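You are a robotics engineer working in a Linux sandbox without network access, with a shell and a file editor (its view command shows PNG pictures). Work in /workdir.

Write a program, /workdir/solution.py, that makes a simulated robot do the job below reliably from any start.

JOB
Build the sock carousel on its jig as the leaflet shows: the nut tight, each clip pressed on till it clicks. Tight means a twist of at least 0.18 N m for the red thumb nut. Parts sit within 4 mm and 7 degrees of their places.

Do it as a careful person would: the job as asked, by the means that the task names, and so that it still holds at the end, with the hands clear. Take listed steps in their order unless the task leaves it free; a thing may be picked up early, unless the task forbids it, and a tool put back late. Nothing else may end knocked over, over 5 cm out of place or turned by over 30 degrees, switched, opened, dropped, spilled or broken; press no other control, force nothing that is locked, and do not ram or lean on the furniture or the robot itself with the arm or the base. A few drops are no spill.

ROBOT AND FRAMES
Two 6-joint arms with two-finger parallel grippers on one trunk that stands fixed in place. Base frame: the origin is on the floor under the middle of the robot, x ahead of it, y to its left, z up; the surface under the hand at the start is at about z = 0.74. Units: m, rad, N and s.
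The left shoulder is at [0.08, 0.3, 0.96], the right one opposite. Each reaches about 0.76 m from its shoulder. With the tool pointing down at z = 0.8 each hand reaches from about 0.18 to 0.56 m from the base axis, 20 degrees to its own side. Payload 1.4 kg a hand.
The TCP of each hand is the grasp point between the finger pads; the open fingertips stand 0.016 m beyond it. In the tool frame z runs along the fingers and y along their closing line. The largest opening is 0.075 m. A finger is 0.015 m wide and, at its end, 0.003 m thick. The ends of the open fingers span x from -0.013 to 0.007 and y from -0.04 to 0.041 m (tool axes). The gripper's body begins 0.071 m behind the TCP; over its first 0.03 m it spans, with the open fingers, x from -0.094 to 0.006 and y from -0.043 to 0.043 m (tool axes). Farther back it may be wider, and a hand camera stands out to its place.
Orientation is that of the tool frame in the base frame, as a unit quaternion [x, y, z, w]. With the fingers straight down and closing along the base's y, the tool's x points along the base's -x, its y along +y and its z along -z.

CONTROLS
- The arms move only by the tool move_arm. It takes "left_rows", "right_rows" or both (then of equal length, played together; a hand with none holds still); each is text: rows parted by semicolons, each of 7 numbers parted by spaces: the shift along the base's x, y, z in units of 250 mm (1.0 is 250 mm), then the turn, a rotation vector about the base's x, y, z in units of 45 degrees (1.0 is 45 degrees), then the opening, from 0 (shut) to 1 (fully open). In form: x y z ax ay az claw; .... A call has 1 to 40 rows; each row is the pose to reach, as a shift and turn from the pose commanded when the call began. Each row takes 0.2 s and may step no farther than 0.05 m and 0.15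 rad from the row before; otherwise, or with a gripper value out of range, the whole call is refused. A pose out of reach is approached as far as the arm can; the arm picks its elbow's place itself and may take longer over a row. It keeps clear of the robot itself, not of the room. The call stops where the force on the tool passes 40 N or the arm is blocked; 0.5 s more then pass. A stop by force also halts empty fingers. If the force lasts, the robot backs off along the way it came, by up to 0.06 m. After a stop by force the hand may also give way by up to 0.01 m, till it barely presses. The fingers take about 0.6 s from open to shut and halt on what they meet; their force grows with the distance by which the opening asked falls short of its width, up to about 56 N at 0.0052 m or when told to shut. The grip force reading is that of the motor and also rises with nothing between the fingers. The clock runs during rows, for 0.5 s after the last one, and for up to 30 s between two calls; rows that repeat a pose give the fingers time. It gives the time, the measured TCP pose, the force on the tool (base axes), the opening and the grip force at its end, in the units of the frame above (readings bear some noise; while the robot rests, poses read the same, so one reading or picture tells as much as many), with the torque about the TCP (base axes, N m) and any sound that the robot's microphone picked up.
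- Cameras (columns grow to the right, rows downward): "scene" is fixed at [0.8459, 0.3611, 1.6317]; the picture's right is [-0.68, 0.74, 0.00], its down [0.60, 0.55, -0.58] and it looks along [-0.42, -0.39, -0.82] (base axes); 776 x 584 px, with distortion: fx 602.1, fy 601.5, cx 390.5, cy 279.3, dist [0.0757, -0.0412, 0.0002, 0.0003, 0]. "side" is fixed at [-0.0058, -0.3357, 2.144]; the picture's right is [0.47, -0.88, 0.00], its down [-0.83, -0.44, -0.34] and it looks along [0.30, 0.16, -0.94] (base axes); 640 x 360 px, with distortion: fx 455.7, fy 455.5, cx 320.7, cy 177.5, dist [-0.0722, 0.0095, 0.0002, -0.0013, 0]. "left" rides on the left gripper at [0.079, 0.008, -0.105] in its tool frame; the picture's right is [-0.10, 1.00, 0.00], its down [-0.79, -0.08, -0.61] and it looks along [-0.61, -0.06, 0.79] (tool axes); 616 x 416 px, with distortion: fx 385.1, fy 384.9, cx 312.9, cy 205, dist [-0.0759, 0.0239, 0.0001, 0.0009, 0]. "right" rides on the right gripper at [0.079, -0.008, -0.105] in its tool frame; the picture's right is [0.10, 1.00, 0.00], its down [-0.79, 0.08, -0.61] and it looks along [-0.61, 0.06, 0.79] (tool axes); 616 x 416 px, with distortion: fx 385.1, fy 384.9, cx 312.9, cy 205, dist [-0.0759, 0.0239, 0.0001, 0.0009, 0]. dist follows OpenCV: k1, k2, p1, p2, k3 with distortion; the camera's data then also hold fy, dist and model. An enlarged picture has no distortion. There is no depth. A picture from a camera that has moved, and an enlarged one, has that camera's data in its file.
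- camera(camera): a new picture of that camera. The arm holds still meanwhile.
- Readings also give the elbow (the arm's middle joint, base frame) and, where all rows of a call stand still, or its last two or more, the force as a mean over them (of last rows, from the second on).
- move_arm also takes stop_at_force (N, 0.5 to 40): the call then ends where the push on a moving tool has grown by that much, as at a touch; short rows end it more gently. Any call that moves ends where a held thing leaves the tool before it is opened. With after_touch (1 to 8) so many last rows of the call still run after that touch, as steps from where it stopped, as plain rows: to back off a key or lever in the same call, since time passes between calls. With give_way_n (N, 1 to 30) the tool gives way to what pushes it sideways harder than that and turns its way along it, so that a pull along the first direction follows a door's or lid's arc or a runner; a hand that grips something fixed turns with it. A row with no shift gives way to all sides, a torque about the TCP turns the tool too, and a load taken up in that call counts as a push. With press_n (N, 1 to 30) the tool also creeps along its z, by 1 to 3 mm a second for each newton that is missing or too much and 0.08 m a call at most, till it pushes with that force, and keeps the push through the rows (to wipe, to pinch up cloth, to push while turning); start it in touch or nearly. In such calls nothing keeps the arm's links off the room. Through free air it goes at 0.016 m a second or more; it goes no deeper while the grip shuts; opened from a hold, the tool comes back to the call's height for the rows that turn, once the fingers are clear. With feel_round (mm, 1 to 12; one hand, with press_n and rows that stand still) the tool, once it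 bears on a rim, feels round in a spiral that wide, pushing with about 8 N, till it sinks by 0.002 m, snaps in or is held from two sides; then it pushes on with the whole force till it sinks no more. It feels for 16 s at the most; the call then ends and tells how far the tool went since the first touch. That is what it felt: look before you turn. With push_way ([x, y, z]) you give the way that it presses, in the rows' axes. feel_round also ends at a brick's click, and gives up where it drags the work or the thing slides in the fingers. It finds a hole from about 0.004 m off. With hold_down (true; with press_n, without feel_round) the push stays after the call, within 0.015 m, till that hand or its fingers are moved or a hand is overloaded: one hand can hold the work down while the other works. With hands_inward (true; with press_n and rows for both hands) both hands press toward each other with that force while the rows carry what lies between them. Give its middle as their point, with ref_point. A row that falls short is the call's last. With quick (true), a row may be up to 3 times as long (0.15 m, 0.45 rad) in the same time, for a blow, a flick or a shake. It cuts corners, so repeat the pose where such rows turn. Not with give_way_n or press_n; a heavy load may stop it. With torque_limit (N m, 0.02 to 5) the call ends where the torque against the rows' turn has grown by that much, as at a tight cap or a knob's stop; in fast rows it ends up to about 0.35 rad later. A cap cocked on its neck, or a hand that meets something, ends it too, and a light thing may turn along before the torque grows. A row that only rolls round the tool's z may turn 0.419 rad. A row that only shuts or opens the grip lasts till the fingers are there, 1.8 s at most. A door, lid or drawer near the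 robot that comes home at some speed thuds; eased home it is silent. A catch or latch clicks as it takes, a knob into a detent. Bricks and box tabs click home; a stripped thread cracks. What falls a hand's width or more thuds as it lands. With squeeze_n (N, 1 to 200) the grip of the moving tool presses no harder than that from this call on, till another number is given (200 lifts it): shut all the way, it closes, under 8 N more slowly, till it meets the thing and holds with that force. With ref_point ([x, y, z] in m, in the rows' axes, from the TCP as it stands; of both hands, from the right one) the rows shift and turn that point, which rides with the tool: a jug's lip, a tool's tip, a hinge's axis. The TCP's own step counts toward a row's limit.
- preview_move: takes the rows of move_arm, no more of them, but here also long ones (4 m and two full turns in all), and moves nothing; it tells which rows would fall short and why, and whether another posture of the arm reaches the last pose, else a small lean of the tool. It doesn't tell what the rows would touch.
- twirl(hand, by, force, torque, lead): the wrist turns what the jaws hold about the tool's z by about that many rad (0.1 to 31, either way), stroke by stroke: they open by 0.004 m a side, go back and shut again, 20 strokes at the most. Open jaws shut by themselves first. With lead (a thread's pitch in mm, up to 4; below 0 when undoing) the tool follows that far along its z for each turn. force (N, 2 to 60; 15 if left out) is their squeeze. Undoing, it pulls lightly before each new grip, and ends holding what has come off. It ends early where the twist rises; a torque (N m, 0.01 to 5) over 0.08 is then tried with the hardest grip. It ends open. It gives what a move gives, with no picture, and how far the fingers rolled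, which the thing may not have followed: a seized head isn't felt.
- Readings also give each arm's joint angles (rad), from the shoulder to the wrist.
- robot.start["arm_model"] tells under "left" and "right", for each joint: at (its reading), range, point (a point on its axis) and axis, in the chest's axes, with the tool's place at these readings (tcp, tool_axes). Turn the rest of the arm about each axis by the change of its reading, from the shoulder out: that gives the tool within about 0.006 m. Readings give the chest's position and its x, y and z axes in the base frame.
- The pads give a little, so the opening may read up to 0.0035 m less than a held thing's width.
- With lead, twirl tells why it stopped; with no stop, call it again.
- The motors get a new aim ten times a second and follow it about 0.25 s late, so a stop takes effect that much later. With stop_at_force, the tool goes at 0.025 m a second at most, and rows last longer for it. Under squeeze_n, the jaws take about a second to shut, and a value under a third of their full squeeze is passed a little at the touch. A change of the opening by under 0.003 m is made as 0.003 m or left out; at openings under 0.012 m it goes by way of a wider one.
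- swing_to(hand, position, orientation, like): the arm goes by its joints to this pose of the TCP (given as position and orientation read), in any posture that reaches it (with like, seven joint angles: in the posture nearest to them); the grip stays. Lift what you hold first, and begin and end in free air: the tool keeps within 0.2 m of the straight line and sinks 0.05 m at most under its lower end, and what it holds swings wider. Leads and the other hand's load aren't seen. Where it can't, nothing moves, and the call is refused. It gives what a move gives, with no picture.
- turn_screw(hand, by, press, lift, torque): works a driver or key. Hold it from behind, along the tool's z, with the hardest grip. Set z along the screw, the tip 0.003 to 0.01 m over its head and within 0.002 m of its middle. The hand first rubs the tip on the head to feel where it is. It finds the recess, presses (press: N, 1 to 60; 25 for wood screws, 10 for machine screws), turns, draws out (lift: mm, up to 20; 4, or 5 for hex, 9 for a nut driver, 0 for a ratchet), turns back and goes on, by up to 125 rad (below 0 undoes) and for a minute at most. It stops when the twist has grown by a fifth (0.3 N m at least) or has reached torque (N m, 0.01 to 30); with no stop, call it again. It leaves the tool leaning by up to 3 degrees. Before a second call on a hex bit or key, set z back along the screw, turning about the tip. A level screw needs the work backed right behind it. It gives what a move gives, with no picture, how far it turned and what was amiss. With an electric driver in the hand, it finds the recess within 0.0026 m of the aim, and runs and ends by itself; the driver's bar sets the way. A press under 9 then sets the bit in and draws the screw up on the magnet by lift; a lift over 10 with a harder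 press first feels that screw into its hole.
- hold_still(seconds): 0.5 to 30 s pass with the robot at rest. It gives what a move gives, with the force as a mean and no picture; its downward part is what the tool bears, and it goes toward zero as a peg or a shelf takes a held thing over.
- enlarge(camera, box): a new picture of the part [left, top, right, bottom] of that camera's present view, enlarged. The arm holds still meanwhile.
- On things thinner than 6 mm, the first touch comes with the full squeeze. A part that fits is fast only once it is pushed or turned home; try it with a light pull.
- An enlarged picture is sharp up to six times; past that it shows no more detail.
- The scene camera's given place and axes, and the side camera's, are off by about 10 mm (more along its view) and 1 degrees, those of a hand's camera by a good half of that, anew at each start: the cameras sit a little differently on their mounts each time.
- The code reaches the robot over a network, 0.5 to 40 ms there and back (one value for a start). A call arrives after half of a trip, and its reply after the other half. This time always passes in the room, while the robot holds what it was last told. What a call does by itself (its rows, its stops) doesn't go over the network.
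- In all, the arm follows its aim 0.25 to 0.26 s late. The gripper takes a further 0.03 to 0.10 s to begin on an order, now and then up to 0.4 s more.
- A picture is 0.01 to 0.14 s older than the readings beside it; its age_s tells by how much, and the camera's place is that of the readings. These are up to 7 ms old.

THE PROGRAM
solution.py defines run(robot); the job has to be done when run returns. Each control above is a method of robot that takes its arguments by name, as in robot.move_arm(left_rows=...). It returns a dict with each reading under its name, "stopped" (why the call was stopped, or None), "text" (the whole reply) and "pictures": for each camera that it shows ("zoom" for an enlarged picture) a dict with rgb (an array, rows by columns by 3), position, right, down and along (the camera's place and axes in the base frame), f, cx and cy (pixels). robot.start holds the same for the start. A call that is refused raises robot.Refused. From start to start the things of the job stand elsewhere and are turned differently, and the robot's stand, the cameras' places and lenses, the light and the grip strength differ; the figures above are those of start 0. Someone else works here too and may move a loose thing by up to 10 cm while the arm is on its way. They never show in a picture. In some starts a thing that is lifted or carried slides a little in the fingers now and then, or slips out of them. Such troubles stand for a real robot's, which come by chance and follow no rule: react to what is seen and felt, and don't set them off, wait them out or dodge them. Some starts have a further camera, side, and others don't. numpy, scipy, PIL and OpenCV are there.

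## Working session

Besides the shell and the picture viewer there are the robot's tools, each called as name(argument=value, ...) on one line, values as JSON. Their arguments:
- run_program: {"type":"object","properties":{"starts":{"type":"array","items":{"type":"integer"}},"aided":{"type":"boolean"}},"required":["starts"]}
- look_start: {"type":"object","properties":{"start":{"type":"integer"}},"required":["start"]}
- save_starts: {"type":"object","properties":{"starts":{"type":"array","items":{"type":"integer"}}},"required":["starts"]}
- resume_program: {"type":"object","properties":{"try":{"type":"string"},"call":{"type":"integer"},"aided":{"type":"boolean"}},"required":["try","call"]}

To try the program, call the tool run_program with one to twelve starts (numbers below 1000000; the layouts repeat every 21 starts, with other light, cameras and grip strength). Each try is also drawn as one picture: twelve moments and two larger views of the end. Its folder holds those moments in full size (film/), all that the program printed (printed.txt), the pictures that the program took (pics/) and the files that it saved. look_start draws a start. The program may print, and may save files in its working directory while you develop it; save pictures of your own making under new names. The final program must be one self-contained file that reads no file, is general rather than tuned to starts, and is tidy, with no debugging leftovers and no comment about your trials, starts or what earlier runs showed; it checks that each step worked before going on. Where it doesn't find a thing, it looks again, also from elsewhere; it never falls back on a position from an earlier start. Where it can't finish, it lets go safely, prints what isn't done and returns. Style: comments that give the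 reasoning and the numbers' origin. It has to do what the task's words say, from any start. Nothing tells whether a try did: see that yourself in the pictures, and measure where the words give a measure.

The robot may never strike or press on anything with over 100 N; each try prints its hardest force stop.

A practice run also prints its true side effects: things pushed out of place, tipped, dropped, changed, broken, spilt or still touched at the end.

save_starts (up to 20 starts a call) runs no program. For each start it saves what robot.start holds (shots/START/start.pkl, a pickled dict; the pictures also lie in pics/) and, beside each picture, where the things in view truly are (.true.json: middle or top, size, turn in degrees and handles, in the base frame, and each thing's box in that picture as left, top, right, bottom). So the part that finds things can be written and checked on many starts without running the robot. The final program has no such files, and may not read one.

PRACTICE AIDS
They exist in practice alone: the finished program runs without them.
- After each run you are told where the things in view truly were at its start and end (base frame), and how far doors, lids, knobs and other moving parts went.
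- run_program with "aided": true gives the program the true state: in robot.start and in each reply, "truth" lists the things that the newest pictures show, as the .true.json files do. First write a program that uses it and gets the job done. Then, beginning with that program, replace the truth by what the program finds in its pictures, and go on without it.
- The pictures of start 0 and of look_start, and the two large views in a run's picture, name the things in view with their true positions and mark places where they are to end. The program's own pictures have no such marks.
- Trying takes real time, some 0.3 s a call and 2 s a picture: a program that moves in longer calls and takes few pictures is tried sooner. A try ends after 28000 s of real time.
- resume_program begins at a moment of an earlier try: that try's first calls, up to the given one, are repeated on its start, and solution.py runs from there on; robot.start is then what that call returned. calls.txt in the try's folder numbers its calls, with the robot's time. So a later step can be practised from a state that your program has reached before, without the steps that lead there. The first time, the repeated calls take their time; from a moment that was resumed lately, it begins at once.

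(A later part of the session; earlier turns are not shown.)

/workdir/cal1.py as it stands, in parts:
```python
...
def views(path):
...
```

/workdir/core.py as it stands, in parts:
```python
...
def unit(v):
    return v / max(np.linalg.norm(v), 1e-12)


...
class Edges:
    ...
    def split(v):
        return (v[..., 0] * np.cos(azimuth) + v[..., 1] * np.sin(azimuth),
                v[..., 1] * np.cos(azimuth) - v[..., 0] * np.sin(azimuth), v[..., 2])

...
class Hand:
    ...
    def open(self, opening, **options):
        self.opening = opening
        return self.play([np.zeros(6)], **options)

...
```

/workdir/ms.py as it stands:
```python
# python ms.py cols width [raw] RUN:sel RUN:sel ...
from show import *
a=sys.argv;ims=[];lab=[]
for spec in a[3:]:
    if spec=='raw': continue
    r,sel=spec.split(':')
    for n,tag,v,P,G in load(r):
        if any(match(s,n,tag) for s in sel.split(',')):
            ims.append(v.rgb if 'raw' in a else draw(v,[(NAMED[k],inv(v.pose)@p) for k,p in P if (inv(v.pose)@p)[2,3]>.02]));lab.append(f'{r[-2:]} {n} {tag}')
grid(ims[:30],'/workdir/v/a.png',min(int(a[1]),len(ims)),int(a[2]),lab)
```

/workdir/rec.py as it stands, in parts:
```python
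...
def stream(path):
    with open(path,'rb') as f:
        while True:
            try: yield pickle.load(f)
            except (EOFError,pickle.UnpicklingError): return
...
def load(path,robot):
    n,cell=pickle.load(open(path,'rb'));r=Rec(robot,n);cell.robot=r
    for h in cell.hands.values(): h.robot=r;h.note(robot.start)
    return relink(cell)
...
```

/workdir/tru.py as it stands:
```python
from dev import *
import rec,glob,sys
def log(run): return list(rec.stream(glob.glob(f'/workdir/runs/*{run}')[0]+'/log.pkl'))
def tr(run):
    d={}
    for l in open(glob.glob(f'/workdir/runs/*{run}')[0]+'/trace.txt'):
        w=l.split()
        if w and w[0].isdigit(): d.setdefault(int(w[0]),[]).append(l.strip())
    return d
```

```bash
cd /workdir; cat > cs.py <<'E'
# one line per clip seating attempt
import sys,re,glob
for run in sys.argv[1:]:
    L=open(glob.glob(f'/workdir/runs/*{run}')[0]+'/trace.txt').read().split('\n')
    cur=None
    def out(res):
        global cur
        if cur: print(run[-2:],cur['n'],cur['k'],cur['h'],'lean',cur['lean'],'goal',cur['g'],'tgt',' '.join(cur['t']),'taps',cur['taps'],'push',cur['push'],cur['f'],res)
        cur=None
    for l in L:
        w=l.split()
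        if len(w)<2 or not w[0].isdigit(): continue
        if w[1]=='plan' and w[3]=='clip' and w[4]=='True':
            out('-');b=re.findall(r'\[(.*?)\]',l)
            cur=dict(n=w[0],k=w[2][0],h=w[6][0],lean=b[0].split()[0],g=','.join(str(round(float(x))) for x in b[3].split()[:2]),t=[],taps=0,push=0,f='')
        elif cur and w[1]=='target' and not cur['push']: cur['t'].append(w[2]+'/'+w[3])
        elif cur and w[1]=='tap': cur['taps']+=1
        elif cur and w[1]=='push': cur['push']+=1;cur['f']=re.findall(r'\[(.*?)\]',l)[1].split()[2]+'N z'+re.findall(r'\[(.*?)\]',l)[0].split()[2]
        elif cur and w[1]=='after': out('ok '+w[2]+' '+w[3])
        elif cur and w[1]=='TROUBLE': out('!! '+' '.join(w[2:]))
E
python cs.py 029_start{33,34,36,37,38,39,40,42,44,45,52} | grep -v " y .* taps [1-4] .*ok" | cut -c1-170
```

```text
33 363 y r lean 0. goal 359,0 tgt 0.83/118 0.75/98 0.77/98 taps 19 push 6 13.7N z-3.9 ok 1.0 1.0
33 446 y r lean -6. goal 351,-82 tgt 0.31/347 taps 7 push 4 15.7N z-3.1 ok 1.0 0.883
33 629 b r lean 0. goal 318,31 tgt 0.84/142 taps 6 push 4 11.1N z-3.5 ok 1.0 1.0
33 673 b r lean 0. goal 307,-107 tgt 0.37/220 0.37/248 taps 15 push 3 11.1N z-2.8 ok 1.0 0.845
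33 744 b r lean -18. goal 445,-165 tgt 0.42/244 taps 2 push 5 14.4N z-4. ok 1.0 0.885
33 784 b l lean -12. goal 458,69 tgt 0.5/221 taps 5 push 8 17.4N z-3.5 ok 1.0 0.86
33 834 b r lean -24. goal 537,-53 tgt 0.37/72 0.36/78 taps 13 push 10 16.N z-5.6 ok 1.0 0.869
34 612 b r lean 0. goal 268,-21 tgt 0.55/84 0.53/102 0.5/102 0.52/85 taps 32 push 0  !! the blue clip doesn't go on
34 676 b r lean 0. goal 269,-20 tgt 0.39/211 taps 2 push 4 12.N z-3. ok 1.0 0.865
34 727 b r lean 0. goal 393,-220 tgt 0.6/211 taps 3 push 4 13.6N z-2.8 ok 1.0 0.866
34 763 b r lean 0. goal 261,-168 tgt 0.38/223 taps 2 push 3 17.N z-2.3 ok 1.0 0.805
34 799 b r lean -12. goal 485,-107 tgt 0.57/168 taps 7 push 7 13.5N z-5.1 ok 1.0 1.0
34 844 b r lean -12. goal 409,15 tgt 0.57/179 taps 7 push 7 12.8N z-4.6 ok 1.0 0.862
36 665 y l lean -18. goal 537,98 tgt 0.65/95 taps 8 push 9 16.1N z-5.8 ok 1.0 1.0
36 716 b l lean -12. goal 371,182 tgt 0.48/85 taps 6 push 4 15.3N z-3.3 ok 1.0 1.0
36 774 b l lean 0. goal 359,36 tgt 0.44/199 taps 6 push 4 12.9N z-3.4 ok 1.0 0.85
36 833 b l lean 0. goal 508,216 tgt 0.74/92 0.59/128 taps 11 push 7 14.5N z-5.4 ok 1.0 0.991
36 891 b r lean -24. goal 497,-18 tgt 0.47/226 taps 6 push 9 14.3N z-3.7 ok 1.0 0.803
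36 938 b l lean -30. goal 588,97 tgt 0.56/80 0.39/63 0.43/63 taps 15 push 8 13.3N z-5.4 ok 1.0 0.767
37 604 y r lean -6. goal 442,-86 tgt 0.58/131 taps 5 push 6 13.5N z-3.7 ok 1.0 1.0
37 665 b r lean 0. goal 319,-75 tgt 0.74/179 0.76/181 0.74/168 0.67/177 taps 25 push 0  !! the blue clip doesn't go on
37 725 b r lean 0. goal 320,-74 tgt 0.48/88 taps 2 push 4 11.1N z-3.1 ok 1.0 1.0
37 787 b r lean 0. goal 445,-271 tgt 0.58/176 0.61/154 taps 10 push 4 11.3N z-2.9 ok 1.0 1.0
37 837 b r lean 0. goal 315,-224 tgt 0.36/182 0.44/176 0.39/207 taps 20 push 3 16.8N z-2.3 ok 1.0 0.852
37 903 b r lean -12. goal 459,-37 tgt 0.6/185 0.65/185 taps 13 push 7 13.3N z-3.8 ok 1.0 0.999
37 1033 b r lean -18. goal 539,-155 tgt 0.6/190 0.62/160 0.63/170 taps 20 push 9 15.9N z-4.2 ok 1.0 1.0
38 407 y l lean 0. goal 411,47 tgt  taps 0 push 0  -
38 523 y l lean -18. goal 494,68 tgt 0.36/326 taps 5 push 9 16.N z-3.6 ok 1.0 0.875
38 569 y r lean -18. goal 482,-68 tgt 0.43/317 taps 6 push 7 13.9N z-2.7 ok 1.0 0.878
38 621 y r lean -36. goal 539,-4 tgt 0.58/95 0.58/109 taps 8 push 10 15.1N z-3.6 ok 1.0 0.995
38 682 b l lean -6. goal 371,75 tgt 0.37/241 taps 5 push 4 13.2N z-2.8 ok 1.0 0.883
38 736 b r lean -6. goal 365,-73 tgt 0.45/207 taps 2 push 5 11.9N z-2.8 ok 1.0 0.841
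38 774 b r lean -30. goal 499,-120 tgt 0.51/222 taps 5 push 12 22.1N z-4. !! the blue clip doesn't click
38 812 b r lean -18. goal 501,-119 tgt 0.45/118 taps 0 push 0  !! a pose is out of reach
38 831 b r lean -18. goal 517,-115 tgt 0.49/225 0.48/221 taps 10 push 9 15.1N z-4.6 ok 1.0 0.756
38 886 b l lean -24. goal 485,120 tgt 0.46/146 0.47/104 0.48/111 0.5/93 taps 18 push 9 15.5N z-3.6 ok 1.0 1.0
38 957 b l lean -42. goal 587,-6 tgt 0.47/131 0.78/98 0.95/75 taps 11 push 9 12.8N z-4. ok 1.0 0.337
39 431 y r lean -6. goal 391,-31 tgt 0.44/334 0.46/325 taps 11 push 5 11.4N z-2.7 ok 1.0 0.953
39 502 y r lean -6. goal 437,-104 tgt 0.72/109 taps 8 push 7 16.7N z-4.8 ok 1.0 1.0
39 565 y r lean -6. goal 307,-53 tgt 0.72/101 0.75/103 taps 10 push 4 13.9N z-2.3 ok 1.0 1.0
39 669 y r lean -6. goal 303,-138 tgt 0.42/318 taps 6 push 3 16.2N z-1.8 ok 1.0 0.942
39 729 b r lean -6. goal 400,-216 tgt 0.47/91 0.47/92 0.47/91 taps 16 push 3 8.9N z-2. ok 1.0 1.0
39 791 b r lean 0. goal 266,-22 tgt 0.43/218 taps 2 push 5 13.6N z-2.5 ok 1.0 0.807
39 829 b r lean 0. goal 260,-166 tgt 0.52/219 taps 3 push 3 16.4N z-1.9 ok 1.0 0.811
39 882 b r lean -12. goal 409,16 tgt 0.7/116 0.69/121 taps 10 push 7 15.2N z-2.9 ok 1.0 0.883
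39 1003 b r lean -12. goal 488,-104 tgt 0.64/105 taps 4 push 8 14.N z-4.8 ok 1.0 1.0
40 438 y l lean 0. goal 442,115 tgt 0.73/77 taps 5 push 6 13.2N z-2.4 ok 1.0 1.0
40 499 y l lean 0. goal 356,8 tgt 0.82/84 0.79/96 taps 14 push 3 10.2N z-1.9 ok 1.0 1.0
40 555 y r lean -18. goal 436,-22 tgt 0.42/300 taps 6 push 7 14.5N z-3.2 ok 1.0 0.834
40 645 b l lean 0. goal 320,124 tgt 0.48/201 taps 3 push 3 12.5N z-1.8 ok 1.0 0.886
40 698 b r lean -24. goal 315,-24 tgt 0.45/90 0.44/94 0.43/93 0.46/92 taps 32 push 0  !! the blue clip doesn't go on
40 762 b r lean -6. goal 317,-23 tgt 0.44/233 0.48/237 0.5/237 taps 23 push 3 10.3N z-1.9 ok 1.0 0.85
40 842 b l lean -12. goal 458,167 tgt 0.45/219 taps 6 push 7 16.6N z-2.7 ok 1.0 0.844
40 891 b r lean -12. goal 449,-69 tgt 0.47/193 taps 7 push 5 13.1N z-2.4 ok 1.0 0.831
40 934 b l lean -30. goal 538,45 tgt 0.49/57 taps 3 push 9 14.8N z-3.6 ok 1.0 0.75
42 503 y r lean 0. goal 404,-137 tgt 0.48/323 taps 6 push 5 18.4N z-3. ok 1.0 0.918
42 545 y r lean -24. goal 537,-104 tgt 0.6/95 0.62/98 taps 14 push 9 14.9N z-4.1 ok 1.0 1.0
42 606 y r lean -24. goal 492,-32 tgt 0.69/101 0.71/100 0.73/104 0.74/96 taps 19 push 9 13.3N z-4.5 ok 1.0 1.0
42 698 b r lean 0. goal 368,-22 tgt 0.64/70 taps 2 push 4 8.5N z-3.2 ok 1.0 1.0
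42 753 b r lean -18. goal 363,-168 tgt 0.58/88 0.62/88 taps 12 push 3 12.2N z-3. ok 1.0 1.0
42 803 b r lean 6. goal 497,-218 tgt 0.65/48 0.68/51 taps 12 push 7 14.4N z-3.9 ok 1.0 0.848
42 862 b r lean -30. goal 508,14 tgt 0.21/22 0.26/57 0.38/74 taps 21 push 11 17.9N z-4.7 ok 1.0 0.077
42 1024 b l lean -30. goal 509,18 tgt 0.56/164 0.45/249 0.36/243 0.39/237 0.2/238 taps 4 push 0  !! the blue clip doesn't go on
42 1070 b l lean -30. goal 527,11 tgt 0.14/230 0.2/233 0.18/240 taps 4 push 12 11.9N z-16. !! the blue clip doesn't click
42 1117 b r lean -48. goal 587,-124 tgt 0.04/228 0.05/198 taps 3 push 12 12.5N z-19.1 !! the blue clip doesn't click
42 1162 b r lean -30. goal 587,-124 tgt 0.0/16 0.03/107 0.24/110 0.23/59 0.14/10 taps 4 push 0  !! the blue clip doesn't go on
42 1205 b r lean -48. goal 518,15 tgt 0.05/202 0.1/207 0.08/157 0.05/228 taps 4 push 0  !! the blue clip doesn't go on
42 1248 b r lean 36. goal 518,15 tgt 0.15/170 0.23/167 0.33/49 taps 6 push 12 12.2N z-6.7 !! the blue clip doesn't click
42 1298 b r lean -36. goal 500,21 tgt 0.14/233 taps 2 push 12 16.5N z-4.8 !! the blue clip doesn't click
42 1335 b r lean -36. goal 588,-97 tgt 0.0/0 0.0/0 0.0/0 0.0/0 taps 25 push 0  !! the blue clip doesn't go on
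44 375 y r lean -12. goal 305,6 tgt 0.42/321 taps 5 push 4 11.9N z-2.8 ok 1.0 0.92
44 625 b l lean 0. goal 264,-22 tgt 0.46/243 taps 4 push 5 16.2N z-3. ok 1.0 0.859
44 671 b r lean -12. goal 398,-73 tgt 0.55/217 taps 4 push 4 14.3N z-2.1 ok 1.0 0.818
44 712 b l lean -6. goal 269,122 tgt 0.51/214 taps 4 push 2 11.7N z-1.8 ok 1.0 0.886
44 753 b l lean -6. goal 411,159 tgt 0.55/236 taps 4 push 5 15.1N z-4.1 ok 1.0 0.921
44 814 b l lean -18. goal 487,41 tgt 0.74/177 taps 2 push 11 18.N z-4.7 ok 1.0 1.0
45 461 y l lean 0. goal 410,97 tgt 0.43/343 taps 6 push 5 14.7N z-3. ok 1.0 0.86
45 664 y r lean -18. goal 485,-23 tgt 0.46/311 taps 8 push 9 14.6N z-5.3 ok 1.0 0.854
45 787 b l lean 0. goal 374,134 tgt 0.42/257 0.42/221 taps 2 push 4 13.3N z-2.8 ok 1.0 0.91
45 847 b l lean 0. goal 364,-19 tgt 0.61/152 taps 3 push 5 10.7N z-3.3 ok 1.0 1.0
45 886 b l lean -24. goal 511,163 tgt 0.39/234 taps 2 push 9 16.6N z-3.9 ok 1.0 0.848
45 928 b r lean -18. goal 490,-76 tgt 0.48/220 0.49/235 taps 6 push 8 15.3N z-4. ok 1.0 0.863
45 976 b l lean -36. goal 586,50 tgt 0.0/94 taps 5 push 12 15.7N z-4.6 !! the blue clip doesn't click
45 1015 b l lean -36. goal 586,50 tgt 0.0/59 taps 7 push 12 15.4N z-3.8 !! the blue clip doesn't click
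45 1056 b l lean -36. goal 586,50 tgt 0.0/98 taps 3 push 12 14.9N z-4.9 !! the blue clip doesn't click
45 1092 b r lean -48. goal 586,50 tgt 0.0/65 taps 1 push 0  !! a pose is out of reach
45 1116 b r lean -48. goal 586,50 tgt 0.54/138 taps 0 push 0  !! a pose is out of reach
45 1135 b l lean -36. goal 586,37 tgt 0.76/107 taps 4 push 9 13.2N z-4.1 ok 1.0 0.65
52 543 y r lean -24. goal 484,-3 tgt 0.64/114 0.78/166 0.77/140 taps 20 push 9 15.N z-3.8 ok 1.0 1.0
52 616 b r lean 0. goal 311,-65 tgt 0.48/196 taps 2 push 3 10.6N z-2. ok 1.0 0.885
52 681 b l lean 0. goal 321,80 tgt 0.47/225 taps 5 push 3 12.4N z-2.1 ok 1.0 0.919
52 719 b l lean -12. goal 458,115 tgt 0.5/237 0.51/232 taps 10 push 7 16.3N z-4.4 ok 1.0 0.89
52 773 b r lean -18. goal 444,-118 tgt 0.48/231 taps 8 push 7 16.4N z-4.3 ok 1.0 0.825
52 819 b r lean -36. goal 536,-5 tgt 0.86/59 taps 3 push 10 14.2N z-4. ok 1.0 0.533
```

```bash
cd /workdir; t(){ awk -v a=$2 -v b=$3 '$1>=a && $1<=b' runs/029_start$1/trace.txt | cut -c1-150; }; t 34 612 692; echo; t 40 698 745
```

```text
612 plan blue clip True 0.002 right [0. 0. 0.] [-0.5  0.  38. ] 0.031 [ 464.  -148.2  848. ] [268.5 -20.8 831.2]
614 seen [0, 0, 0, 0, 5]
615 pin [70. 16.] 1.0 0.999 [ 465.7 -146.6  846. ] 57.296
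619 take [-0.1 -1.2 -0.8 -0.6  1.9 -0.1] 0.014 54.9 [ 0.2  0.6 -0.3]
624 held 0.57 0.57 [-1.4 -0.1 -0.4  0.2 -2.2  0.8] 14.2 0.08
624 target 0.55 84 [1.5 0.5 0.  0.3 0.1 0.3] [-1.5 -1.5 -3.2]
625 tap [4.6 0. ] [1.5 3.6] -1.719 3.2
626 tap [ 0.8 -0.5] [-1.1  2.4] -1.631 5.7
627 tap [ 0.5 -0.5] [-1.9  0.3] -1.975 3.7
628 tap [ 0.8 -0.5] [-1.3  0.6] -1.913 2.8
629 tap [ 0.8 -0.5] [-1.1 -0. ] -1.957 2.7
630 tap [ 0.8 -0.5] [-0.9  0.1] -2.029 4.7
631 tap [ 0.8 -0.5] [-0.4 -0.3] -2.105 3.9
632 tap [ 1.  -0.5] [1.  0.6] -2.159 3.9
636 held 0.58 0.58 [ 0.  -0.  -0.2 -0.1 -0.2  0. ] 13.9 0.08
636 target 0.53 102 [ 1.4  0.4 -0.2  0.1  0.4  0.1] [-1.2 -1.4 -3. ]
637 tap [-2.3  3.9] [-2.3  4.1] -1.242 4.8
638 tap [ 0.5 -0.2] [-3.1  2.6] -1.241 6.2
639 tap [ 0.5 -0.2] [-2.1  1.4] -1.156 3.2
640 tap [ 0.5 -0.2] [-1.2  0.5] -1.538 5.5
641 tap [ 0.5 -0.2] [-0.7  0.5] -1.449 3.3
642 tap [ 0.5 -0.2] [-0.4  0.3] -1.447 3.8
643 tap [ 0.8 -0.5] [ 0.1 -0.4] -1.458 4.2
644 tap [ 1.  -0.5] [ 0.4 -0.9] -1.888 1.6
648 held 0.57 0.57 [ 0.   0.  -0.2 -0.1 -0.2 -0.4] 13.9 0.08
648 target 0.5 102 [ 1.   0.4 -0.1  0.1  0.1 -0.3] [-1.  -1.  -2.9]
649 tap [-2.2 -4. ] [-3.  -3.4] -1.35 5.3
650 tap [ 0.5 -0.2] [-1.5 -1.9] -1.304 3.4
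651 tap [ 0.5 -0.2] [-1.2 -1.3] -1.344 5.4
652 tap [ 0.5 -0.2] [-0.1 -0. ] -1.487 3.7
653 tap [ 0.8 -0.5] [-0.1 -0. ] -1.487 4.7
654 tap [ 1.  -0.5] [0.4 0.6] -1.52 4.5
655 tap [ 1.  -0.8] [0.4 0.4] -1.487 5.2
656 tap [ 1.  -0.8] [0.3 0.7] -1.418 3.1
660 held 0.58 0.58 [ 0.2  0.  -0.1 -0.   0.1 -0.2] 13.9 0.08
660 target 0.52 85 [ 1.1  0.5 -0.1 -0.   0.2  0. ] [-0.9 -0.9 -3.1]
661 tap [4.6 0.1] [2.7 2.5] -1.136 2.8
662 tap [ 0.5 -0.2] [0.6 0.5] -1.274 6.1
663 tap [ 0.2 -0.5] [-0.6 -0.7] -1.393 3.5
664 tap [ 0.5 -0.5] [-1.  -0.9] -1.493 3.1
665 tap [ 0.8 -0.5] [-0.4 -0. ] -1.255 3.2
666 tap [ 0.8 -0.5] [0.6 0.6] -1.279 4.1
667 tap [ 1.  -0.8] [0.7 0.3] -1.288 3.7
668 tap [ 1.  -0.8] [-0.  -0.3] -1.412 5.2
669 TROUBLE the blue clip doesn't go on
669 step fit 5 x blue clip sim 1017 wall 2325 cpu 122
671 held 0.51 0.51 [ 0.   0.1 -0.1 -0.   0.  -0.2] 13.9 0.08
674 set [ 1.2 -0.  -0.9 -0.1 -0.   0.1] 2.582 [-0.5  0.5  0. ]
676 plan blue clip True 0.0 right [0. 0. 0.] [ 0.  -0.5 38. ] 0.031 [ 460. -280.  768.] [268.9 -20.2 831.2]
678 seen [0, 0, 0, 0, 5]
679 pin [42. 21.] 1.0 0.892 [ 460.  -281.4  771.5] 57.294
682 take [-0.8 -0.8 -0.7 -1.4  1.4 -1.2] 0.014 55.5 [-0.2 -0.5  0.6]
687 held 0.34 0.44 [ 0.1  0.1  0.6 -1.  -1.2  0.2] 13.9 0.08
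687 target 0.39 211 [ 1.4  0.3 -0.6 -0.6 -0.  -0.2] [-1.  -0.6 -3.1]
688 tap [4.6 0. ] [1.  0.3] 3.143 4.4
689 tap [-0.8 -1.2] [-0.7 -1.9] -2.273 -0.5
690 push [ 0.3  0.1 -1.   0.  -0.1 -0.1] [1.  2.2 4.2] 13.9 
691 push [ 0.2  0.3 -1.4  0.1 -0.1 -0.1] [2.2 3.  6.2] 13.9 
692 push [ 0.1  0.2 -2.   0.1 -0.1 -0.1] [2.2 2.4 9.8] 13.9 

698 plan blue clip True 0.138 right [-24.   0.   0.] [-3.6 -0.  37.3] 0.031 [493.5 -31.8 848. ] [315.1 -23.9 831.2]
700 seen [0, 0, 0, 0, 4]
701 pin [61. 22.] 1.0 0.994 [497.5 -30.6 846.7] 57.286
705 take [-0.6 -1.1  0.1 -3.1  2.1 -5.8] 0.014 59.4 [1.7 0.5 0.6]
709 held 0.43 0.6 [-1.7  0.1 -0.6 -0.7 -1.8 -0.5] 14.0 0.08
709 target 0.45 90 [ 1.3 -0.9  0.3  0.3  0.5 -0.2] [ 0.2 -4.4 -2.9]
710 tap [4.6 0. ] [3.8 3.9] -0.391 3.4
711 tap [0.2 0.2] [2.5 2.4] -0.671 5.6
712 tap [0.2 0.2] [0.8 1. ] -0.821 5.3
713 tap [0. 0.] [-0.5 -0.4] -0.599 3.8
714 tap [0.5 0.2] [1.4 1.6] -0.478 3.0
715 tap [0.2 0. ] [0.2 0.2] -0.874 3.0
716 tap [0.8 0. ] [0.6 0.7] -0.682 2.3
717 tap [ 0.5 -0.2] [-0.9 -0.7] -0.662 5.5
721 held 0.63 0.63 [-0.2 -0.  -0.1  0.1 -0.7 -0.1] 14.0 0.08
721 target 0.44 94 [-0.   0.3 -0.2  0.2  0.6  0.4] [ 0.5 -3.9 -3.1]
722 tap [-2.3  3.9] [-0.5  3.9] 0.316 2.1
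723 tap [-0.2 -0.2] [-2.3  1.8] 0.297 6.1
724 tap [-0.2 -0.2] [-1.   1.3] 0.225 5.6
725 tap [-0.2 -0.2] [-1.8  0.2] 0.09 4.6
726 tap [ 0.  -0.2] [-0.8  0.1] 0.036 4.6
727 tap [0.2 0. ] [-0.4  0.2] 0.1 1.9
728 tap [0.5 0. ] [0.5 0.8] 0.207 2.8
729 tap [ 0.  -0.5] [0.7 0. ] 0.212 1.9
733 held 0.63 0.63 [ 0.1 -0.  -0.2  0.1 -0.1  0. ] 14.0 0.08
733 target 0.43 93 [ 0.1  0.1 -0.   0.1  0.6  0.2] [ 0.6 -3.2 -2.7]
734 tap [-2.2 -4. ] [ 0.1 -1.7] 0.42 1.1
735 more [ 0.  -1.4] 0.136 6.5
736 tap [0. 0.] [ 0.7 -0.5] 0.026 3.3
737 tap [-0.2  0. ] [0.8 0.1] 0.118 3.9
738 tap [-0.5  0. ] [0.3 0.4] 0.129 3.3
739 tap [-0.8 -0.2] [-0.1  0.1] 0.071 3.4
740 tap [-1.  -0.5] [-1.1 -0.6] 0.037 4.9
741 tap [-0.8  0. ] [-0.1  0.5] 0.114 2.9
742 tap [-1.  -0.5] [-0.9 -0. ] -0.146 4.1
```

```bash
cd /workdir; OMP_NUM_THREADS=1 python ms.py 3 520 029_start34:623,634,687 029_start40:709,722,773 2>&1 | tail -3; cat show.py
```

```text
# python show.py RUN sel [cols] [width] [raw]; sel: comma list of call numbers, ranges a-b, or tags (tag@a-b)
from dev import *
import sys,rec,glob
def path(run): return glob.glob(f'/workdir/runs/*{run}')[0] if not run.startswith('/') else run
def load(run): return rec.stream(path(run)+'/views.pkl')
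def match(s,n,tag):
    if '@' in s: t,r=s.split('@');return t==tag and match(r,n,tag)
    if not s[0].isdigit(): return s==tag
    a,*b=map(int,s.split('-'));return a<=n<=(b[0] if b else a)
if __name__=='__main__':
    a=sys.argv;ims=[];lab=[]
    for n,tag,v,P,G in load(a[1]):
        if any(match(s,n,tag) for s in a[2].split(',')):
            ims.append(v.rgb if 'raw' in a else draw(v,[(NAMED[k],inv(v.pose)@p) for k,p in P if (inv(v.pose)@p)[2,3]>.02]));lab.append(f'{n} {tag}')
    cols=int(a[3]) if len(a)>3 else 4
    grid(ims[:30],'/workdir/v/a.png',min(cols,len(ims)),int(a[4]) if len(a)>4 else 460,lab)
```

```bash
cd /workdir; OMP_NUM_THREADS=1 python ms.py 3 616 029_start34:target@624,target@660,target@687 029_start40:target@709,target@733,target@772-776 2>&1 | tail -3
```

```text
(no output)
```

View /workdir/v/a.png

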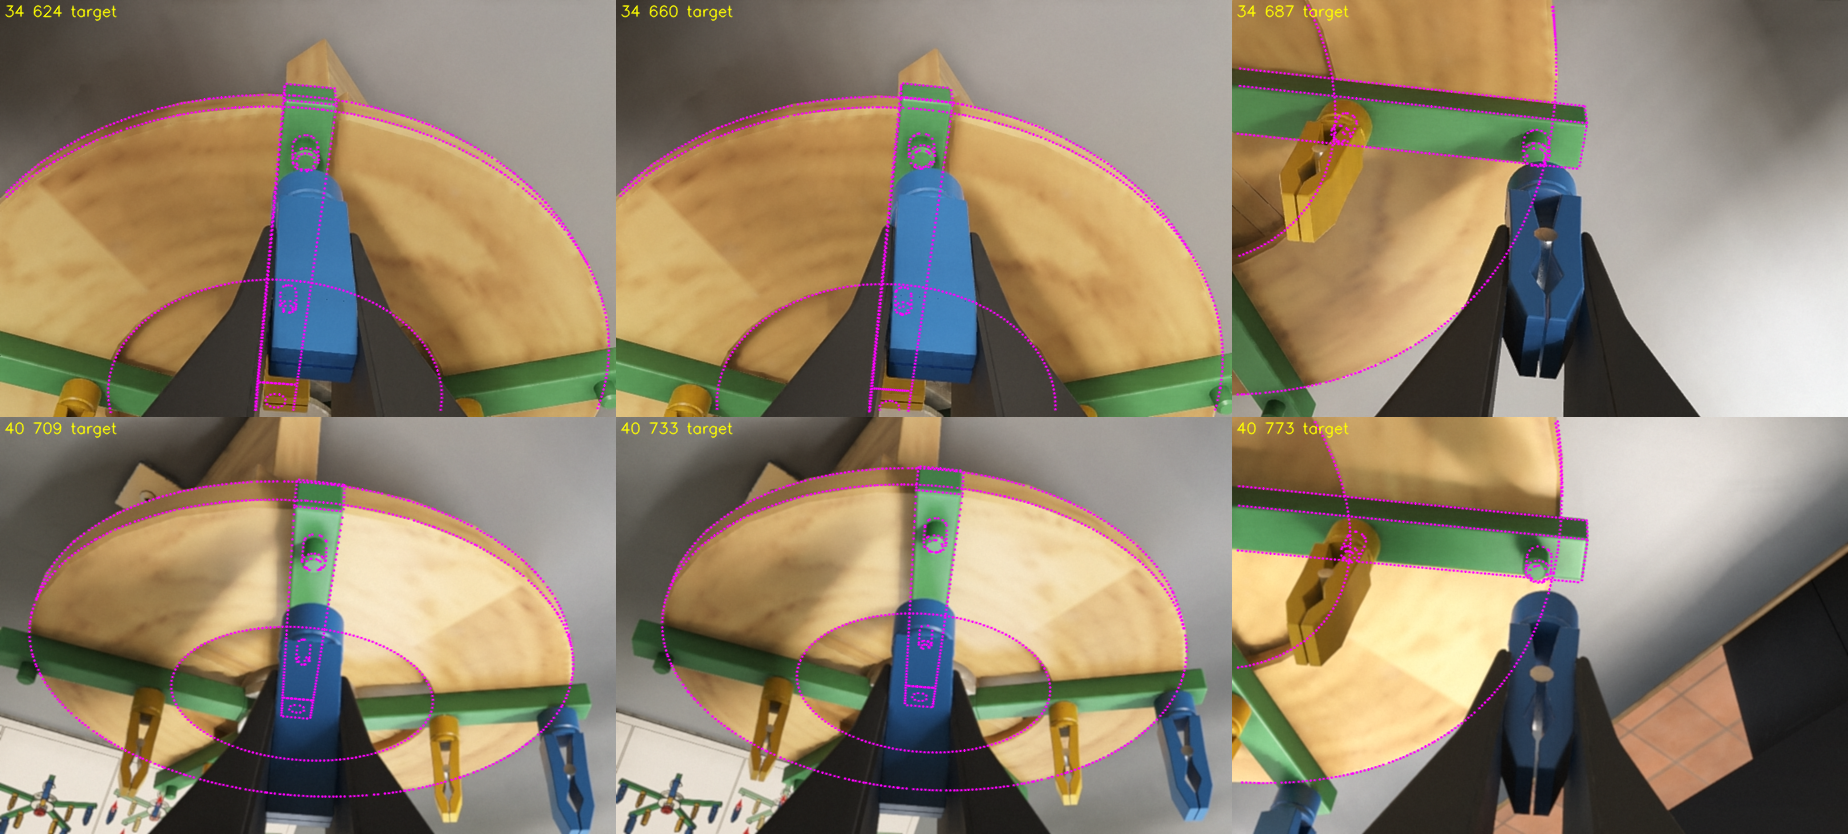

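```bash
cd /workdir; cat > ts.py <<'E'
# where taps sink, in the hand's level frame (a: toward camera side; b: sideways)
from tru import *
import re
rows=[]
for run in sys.argv[1:]:
    V={(n,tag):(v,P,G) for n,tag,v,P,G in rec.stream(glob.glob(f'/workdir/runs/*{run}')[0]+'/views.pkl') if tag in('target','held')}
    L=open(glob.glob(f'/workdir/runs/*{run}')[0]+'/trace.txt').read().split('\n')
    cur=None
    for l in L:
        w=l.split()
        if len(w)<2 or not w[0].isdigit(): continue
        b=[np.array(x.split(),float) for x in re.findall(r'\[([-\d. e]*?)\]',l)]
        if w[1]=='plan':
            cur=dict(run=run[-2:],n=int(w[0]),k=w[2],h=w[6],lean=b[0][0],taps=[],aims=0) if w[3]=='clip' and w[4]=='True' else None
        elif cur and w[1]=='held' and not cur.get('done'):
            v,P,G=V[int(w[0]),'held'];cur['grip']=G[cur['h']][0];cur['cam']=v.pose;cur['clip']=P[0][1];cur['taps']=[];cur['aims']+=1;cur['hs']=float(w[3]);cur['hn']=int(w[0])
        elif cur and w[1]=='target' and not cur.get('done'): cur['ts']=float(w[2])
        elif cur and w[1]=='tap': cur['taps'].append(np.r_[b[1],float(w[-2])]);cur['last']=cur['taps'][-1]
        elif cur and w[1]=='more': cur['last']=np.r_[b[0],float(w[-2])]
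        elif cur and w[1]=='push': cur['done']=1
        elif cur and w[1]=='after':
            a=unit((cur['cam'][:3,3]-cur['clip'][:3,3])*[1,1,0]);R=np.array([a,np.cross(Z,a)])[:,:2]
            cur['sink']=R@cur['taps'][-1][:2];cur['end']=R@cur['last'][:2];cur['level']=np.median([t[2] for t in cur['taps'][:-1]]);cur['R']=R
            cur['flat']=abs(cur['grip'][1,0])>.7;cur['down']=np.arcsin(unit(cur['cam'][:3,3]-cur['clip'][:3,3])[2])/DEG
            rows.append(cur);cur=None
pickle.dump(rows,open('ts.pkl','wb'))
for k in ('yellow','blue'):
  for flat in (0,1):
    r=[x for x in rows if x['k']==k and x['flat']==flat and x['ts']>.2]
    S=np.array([np.r_[x['sink'],x['end'],x['level']] for x in r])
    print(k,'pads on flat' if flat else 'pads on sides',len(r),'mean',np.nanmean(S,0).round(2),'sd',np.nanstd(S,0).round(2),'aims',np.bincount([x['aims'] for x in r])[1:], 'corr level/a',np.corrcoef(S[~np.isnan(S[:,4]),0],S[~np.isnan(S[:,4]),4])[0,1].round(2))
E
OMP_NUM_THREADS=1 python ts.py 029_start{33,34,35,36,37,38,39,40,42,44,45,52} 2>&1 | tail; python - <<'E'
import pickle,numpy as np
R=pickle.load(open('/workdir/ts.pkl','rb'))
for x in R:
    if x['k']=='blue': print(x['run'],x['hn'],x['h'][0],'flat',int(x['flat']),'lean',x['lean'],'down',round(x['down']),'aims',x['aims'],'taps',len(x['taps']),'sink',x['sink'].round(1),'end',x['end'].round(1),'level',round(x['level'],1),x['hs'],x['ts'])
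E
```

```text
yellow pads on sides 28 mean [0.12 0.12 0.06 0.16 1.  ] sd [1.2  0.71 1.18 0.74 1.07] aims [21  4  2  1] corr level/a 0.65
yellow pads on flat 32 mean [1.58 0.24 1.68 0.27 2.6 ] sd [1.18 0.72 1.15 0.69 0.99] aims [31  1] corr level/a 0.57
blue pads on sides 26 mean [-1.05  0.11 -1.04  0.16 -0.6 ] sd [0.95 0.73 1.   0.79 1.11] aims [12  7  6  1] corr level/a 0.41
blue pads on flat 32 mean [1.89 0.4  1.86 0.35 3.48] sd [0.86 1.02 0.84 1.01 1.05] aims [24  6  2] corr level/a 0.28
33 642 r flat 0 lean 0.0 down 61 aims 1 taps 6 sink [-0.7  0.9] end [-0.9  0.7] level -0.8 0.59 0.84
33 696 r flat 1 lean 0.0 down 62 aims 2 taps 7 sink [2.3 1.2] end [2.4 0.9] level 5.5 0.33 0.37
33 757 r flat 1 lean -18.0 down 46 aims 1 taps 2 sink [1.6 0.2] end [1.6 0.2] level 2.0 0.34 0.42
33 796 l flat 1 lean -12.0 down 50 aims 1 taps 5 sink [ 1.1 -0.2] end [ 1.1 -0.2] level 3.5 0.41 0.5
33 860 r flat 0 lean -24.0 down 40 aims 2 taps 5 sink [0.2 0.4] end [-0.1  0.7] level 0.3 0.7 0.36
34 687 r flat 1 lean 0.0 down 59 aims 1 taps 2 sink [2.  0.4] end [2.  0.4] level 3.1 0.44 0.39
34 739 r flat 1 lean 0.0 down 59 aims 1 taps 3 sink [1.6 0.2] end [1.6 0.2] level 2.6 0.46 0.6
34 775 r flat 1 lean 0.0 down 59 aims 1 taps 2 sink [ 2.7 -0.3] end [2.5 0.2] level 3.0 0.36 0.38
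34 811 r flat 0 lean -12.0 down 49 aims 1 taps 7 sink [-1.2  0. ] end [-1.2  0. ] level -2.2 0.57 0.57
34 856 r flat 0 lean -12.0 down 48 aims 1 taps 7 sink [-1.3 -1.2] end [-1.3 -1.2] level -2.1 0.58 0.57
35 741 l flat 1 lean 0.0 down 62 aims 1 taps 2 sink [-0.1 -0.6] end [-0.1 -0.6] level 3.6 0.31 0.42
35 791 r flat 1 lean 0.0 down 61 aims 2 taps 6 sink [1.4 1.6] end [1.4 1.8] level 3.9 0.4 0.45
35 861 r flat 0 lean 0.0 down 60 aims 3 taps 3 sink [-1.1 -0.3] end [-1.1 -0.3] level -0.9 0.59 0.77
35 909 l flat 1 lean -18.0 down 46 aims 1 taps 2 sink [ 1.6 -1. ] end [ 1.6 -1. ] level 1.3 0.37 0.44
35 1133 l flat 0 lean -42.0 down 25 aims 1 taps 3 sink [-1.4 -2.7] end [-1.4 -2.7] level -0.9 0.48 0.05
36 728 l flat 0 lean -12.0 down 50 aims 1 taps 6 sink [-1.9 -0.7] end [-2.5 -0.6] level -0.7 0.56 0.48
36 787 l flat 1 lean 0.0 down 62 aims 1 taps 6 sink [ 1.5 -0.2] end [ 1.2 -0.4] level 4.4 0.29 0.44
36 858 l flat 0 lean 0.0 down 64 aims 2 taps 3 sink [-0.7  0.7] end [-0.7  0.7] level -2.2 0.61 0.59
36 903 r flat 1 lean -24.0 down 40 aims 1 taps 6 sink [1.7 2.2] end [1.7 2.2] level 0.7 0.41 0.47
36 969 l flat 0 lean -30.0 down 39 aims 3 taps 7 sink [-0.9  0.6] end [-1.   0.6] level -2.0 0.6 0.43
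37 736 r flat 0 lean 0.0 down 59 aims 1 taps 2 sink [-0.5  0. ] end [-0.5  0. ] level -0.5 0.51 0.48
37 812 r flat 0 lean 0.0 down 60 aims 2 taps 2 sink [ 0.4 -0.3] end [ 0.3 -0.4] level 1.3 0.5 0.61
37 873 r flat 1 lean 0.0 down 60 aims 3 taps 4 sink [2.6 2.2] end [2.6 1.9] level 4.2 0.41 0.39
37 926 r flat 0 lean -12.0 down 50 aims 2 taps 5 sink [-2.1  0.6] end [-1.8  1. ] level 0.1 0.61 0.65
37 1070 r flat 0 lean -18.0 down 45 aims 3 taps 4 sink [-0.6 -0.4] end [ 0.2 -0.2] level 0.2 0.64 0.63
38 694 l flat 1 lean -6.0 down 54 aims 1 taps 5 sink [2.7 0.8] end [2.6 0.7] level 3.7 0.41 0.37
38 748 r flat 1 lean -6.0 down 58 aims 1 taps 2 sink [1.8 0.1] end [1.8 0.1] level 4.5 0.43 0.45
38 857 r flat 1 lean -18.0 down 48 aims 2 taps 2 sink [3.7 0.6] end [3.7 0.6] level 3.9 0.45 0.48
38 926 l flat 0 lean -24.0 down 39 aims 4 taps 2 sink [-2.8  0.5] end [-2.8  0.5] level -2.4 0.46 0.5
38 990 l flat 0 lean -42.0 down 23 aims 3 taps 3 sink [-2.8  1.3] end [-3.4  1.8] level -0.9 0.62 0.95
39 760 r flat 0 lean -6.0 down 58 aims 3 taps 7 sink [-0.9  0.4] end [-0.9  0.8] level 0.1 0.65 0.47
39 803 r flat 1 lean 0.0 down 61 aims 1 taps 2 sink [1.7 1.4] end [1.7 1.4] level 2.9 0.41 0.43
39 839 r flat 1 lean 0.0 down 61 aims 1 taps 3 sink [1.7 0.9] end [1.6 1. ] level 2.9 0.38 0.52
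39 907 r flat 0 lean -12.0 down 51 aims 2 taps 2 sink [-1.9  0.8] end [-1.4  0.7] level -0.8 0.61 0.69
39 1014 r flat 0 lean -12.0 down 51 aims 1 taps 4 sink [-0.9  0.1] end [-0.9  0.1] level -0.9 0.64 0.64
40 657 l flat 1 lean 0.0 down 62 aims 1 taps 3 sink [1.3 0.1] end [1.4 0.3] level 5.0 0.39 0.48
40 797 r flat 1 lean -6.0 down 54 aims 3 taps 7 sink [1.8 2.3] end [1.9 2. ] level 3.5 0.39 0.5
40 854 l flat 1 lean -12.0 down 52 aims 1 taps 6 sink [ 2.2 -0.1] end [ 1.7 -0.1] level 2.7 0.44 0.45
40 903 r flat 1 lean -12.0 down 50 aims 1 taps 7 sink [1.1 0.4] end [ 1.2 -0.7] level 3.4 0.36 0.47
40 947 l flat 0 lean -30.0 down 36 aims 1 taps 3 sink [0.4 0.4] end [0.2 0.6] level -0.3 0.56 0.49
42 710 r flat 0 lean 0.0 down 59 aims 1 taps 2 sink [-1.6 -0. ] end [-1.7 -0.1] level -0.0 0.43 0.64
42 776 r flat 0 lean -18.0 down 46 aims 2 taps 4 sink [-1.6  0.3] end [-1.5  0.3] level 0.5 0.62 0.62
42 829 r flat 0 lean 6.0 down 65 aims 2 taps 4 sink [ 0.4 -0.1] end [ 0.6 -0.1] level -1.3 0.59 0.68
42 902 r flat 0 lean -30.0 down 36 aims 3 taps 5 sink [-1.5 -0.8] end [-1. -1.] level 0.7 0.7 0.38
44 639 l flat 1 lean 0.0 down 61 aims 1 taps 4 sink [ 3.4 -0.7] end [ 2.9 -0.5] level 4.4 0.39 0.46
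44 681 r flat 1 lean -12.0 down 50 aims 1 taps 4 sink [1.4 0.8] end [1.5 0.5] level 3.3 0.45 0.55
44 725 l flat 1 lean -6.0 down 56 aims 1 taps 4 sink [ 0.9 -0.8] end [ 1.  -0.8] level 3.1 0.48 0.51
44 765 l flat 1 lean -6.0 down 56 aims 1 taps 4 sink [3.6 1.1] end [3.6 1.1] level 3.7 0.44 0.55
44 826 l flat 0 lean -18.0 down 45 aims 1 taps 2 sink [-0.1 -1.5] end [-0.1 -1.5] level 0.4 0.66 0.74
45 802 l flat 1 lean 0.0 down 61 aims 2 taps 2 sink [3.2 1.2] end [3.2 1.2] level 5.5 0.35 0.42
45 860 l flat 0 lean 0.0 down 61 aims 1 taps 3 sink [0.4 0.5] end [0.4 0.5] level 1.9 0.54 0.61
45 898 l flat 1 lean -24.0 down 39 aims 1 taps 2 sink [ 0.7 -0.7] end [ 0.7 -0.7] level 2.0 0.44 0.39
45 943 r flat 1 lean -18.0 down 44 aims 2 taps 6 sink [ 2.1 -2.5] end [ 1.  -2.6] level 3.3 0.52 0.49
45 1148 l flat 0 lean -36.0 down 29 aims 1 taps 4 sink [-1.2 -1. ] end [-1.2 -1. ] level -1.3 0.55 0.76
52 627 r flat 1 lean 0.0 down 61 aims 1 taps 2 sink [1.9 0.6] end [1.7 0.4] level 4.7 0.42 0.48
52 692 l flat 1 lean 0.0 down 60 aims 1 taps 5 sink [1.7 1.5] end [1.7 1.3] level 4.1 0.44 0.47
52 743 l flat 1 lean -12.0 down 51 aims 2 taps 2 sink [0.9 0.7] end [1.9 0.7] level 3.6 0.45 0.51
52 784 r flat 1 lean -18.0 down 45 aims 1 taps 8 sink [ 2.7 -0.4] end [ 3.3 -0.5] level 3.5 0.49 0.48
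52 831 r flat 0 lean -36.0 down 30 aims 1 taps 3 sink [-2.7  1.5] end [-2.7  1.5] level -1.6 0.54 0.86
```

```bash
cd /workdir; OMP_NUM_THREADS=1 python ms.py 3 616 029_start45:target@985-992,target@1065-1070,target@1125-1128,target@1145-1150 029_start35:target@952,target@1008 2>&1 | tail -3; t(){ awk -v a=$2 -v b=$3 '$1>=a && $1<=b' runs/029_start$1/trace.txt | cut -c1-150; }; t 45 955 1008
```

```text
955 push [ 0.9  0.5 -2.1  0.4 -0.6  0. ] [-2.9 -1.5  9.9] 13.7 
956 push [ 1.3  0.5 -2.6  0.4 -0.7  0. ] [-1.6 -1.2 12.1] 13.7 
957 push [ 1.7  0.6 -2.8  0.4 -0.7  0. ] [-1.6 -1.3 13.9] 13.7 
958   ! None snap
958 push [ 2.1  0.7 -4.   0.4 -0.7  0. ] [-4.1 -1.7 15.3] 13.7 snap
962 target 0.47 367 [-1.1  2.9  0.3 -0.8  1.5  2.4] [-1.1 -1.7 -3.4]
962 after 1.0 0.863
962 step fit 1 x blue clip sim 1532 wall 3125 cpu 289
962 plan blue clip False 0.771 right [12.  0.  0.] [-11.    0.   42.3] 0.031 [ 313.1 -218.1  759.6] [377.   48.9 820. ]
964 seen [0, 0, 0, 0, 1]
965 pin [68. 45. 51. 26.] 1.0 1.0 [ 315.  -217.6  759.4] -2.561
968 take [-0.  -0.2  0.1 -1.2  5.8 -5.9] 0.014 51.2 [-1.2  0.7  4.2]
972 held 0.59 0.59 [ 0.2  0.1  2.3  0.2 -2.5  0.2] 14.1 0.08
974 set [ 1.9  3.3  0.4  0.8 -0.8  0.2] 3.88 [-0.2 -1.8  1.8]
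976 plan blue clip True 0.513 left [-36.   0.   0.] [-5.5 -0.  36.4] 0.031 [377.   48.9 848. ] [585.8  50.3 831.2]
979 seen [0, 0, 0, 0, 1]
980 pin [58. 32.] 1.0 1.0 [377.8  51.2 848.3] 57.296
984 take [-1.  -1.2  0.9  0.   1.3  2.4] 0.014 50.9 [-0.5 -0.9 -0.4]
989 held 0.51 0.51 [-0.2 -0.  -0.1 -0.1 -0.4  0.1] 14.1 0.049
989 target 0.0 94 [-0.5  0.  -0.   0.   0.   0. ] [-1.9 -0.2 -0.9]
990 tap [4.6 0. ] [ 6.1 -1.7] -1.086 2.6
991 tap [0.5 0. ] [ 5.6 -1.3] -1.814 5.1
992 tap [0.8 0. ] [ 4.  -0.4] -1.553 4.2
993 tap [0.8 0. ] [2.8 0.2] -1.432 4.8
994 tap [0.5 0. ] [-4.4  4. ] -8.073 1.6
995 push [ 2.2 -1.2 -1.2 -0.3 -0.5  0.1] [ 2.8 -0.8  1.2] 14.1 
996 push [ 2.3 -1.2 -1.6 -0.5 -0.9  0.1] [2.  0.6 3.8] 14.1 
997 push [ 2.1 -0.9 -1.8 -0.4 -0.8  0. ] [-1.5  0.6  3.7] 14.1 
998 push [ 2.3 -1.  -2.1 -0.3 -1.   0.1] [ 0.  -0.3  6. ] 14.1 
999 push [ 2.3 -0.8 -2.4 -0.2 -0.9  0.1] [-4.1  2.4  5.8] 14.1 
1000 push [ 2.5 -0.9 -2.4 -0.2 -1.   0.1] [-2.9 -0.2  8.2] 14.1 
1001 push [ 2.7 -1.  -3.1 -0.2 -1.1 -0.2] [-0.8 -0.7 10.3] 14.1 
1002 push [ 2.6 -1.1 -3.3 -0.1 -0.8 -0.1] [-4.6  1.8 11.1] 14.1 
1003 push [ 3.  -1.2 -3.5 -0.2 -1.  -0.1] [ 0.9 -0.9 13.3] 14.1 
1004 push [ 3.1 -1.4 -3.7 -0.3 -1.1 -0.1] [ 0.1  0.2 14.5] 14.1 
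1005 push [ 3.1 -1.2 -4.3 -0.3 -1.1 -0. ] [-3.8  1.1 14.9] 14.1 
1006 push [ 3.3 -1.3 -4.6 -0.3 -1.1 -0. ] [-6.9  3.2 15.7] 14.1 
1008 TROUBLE the blue clip doesn't click
1008 step fit 1 x blue clip sim 1593 wall 3244 cpu 294
```

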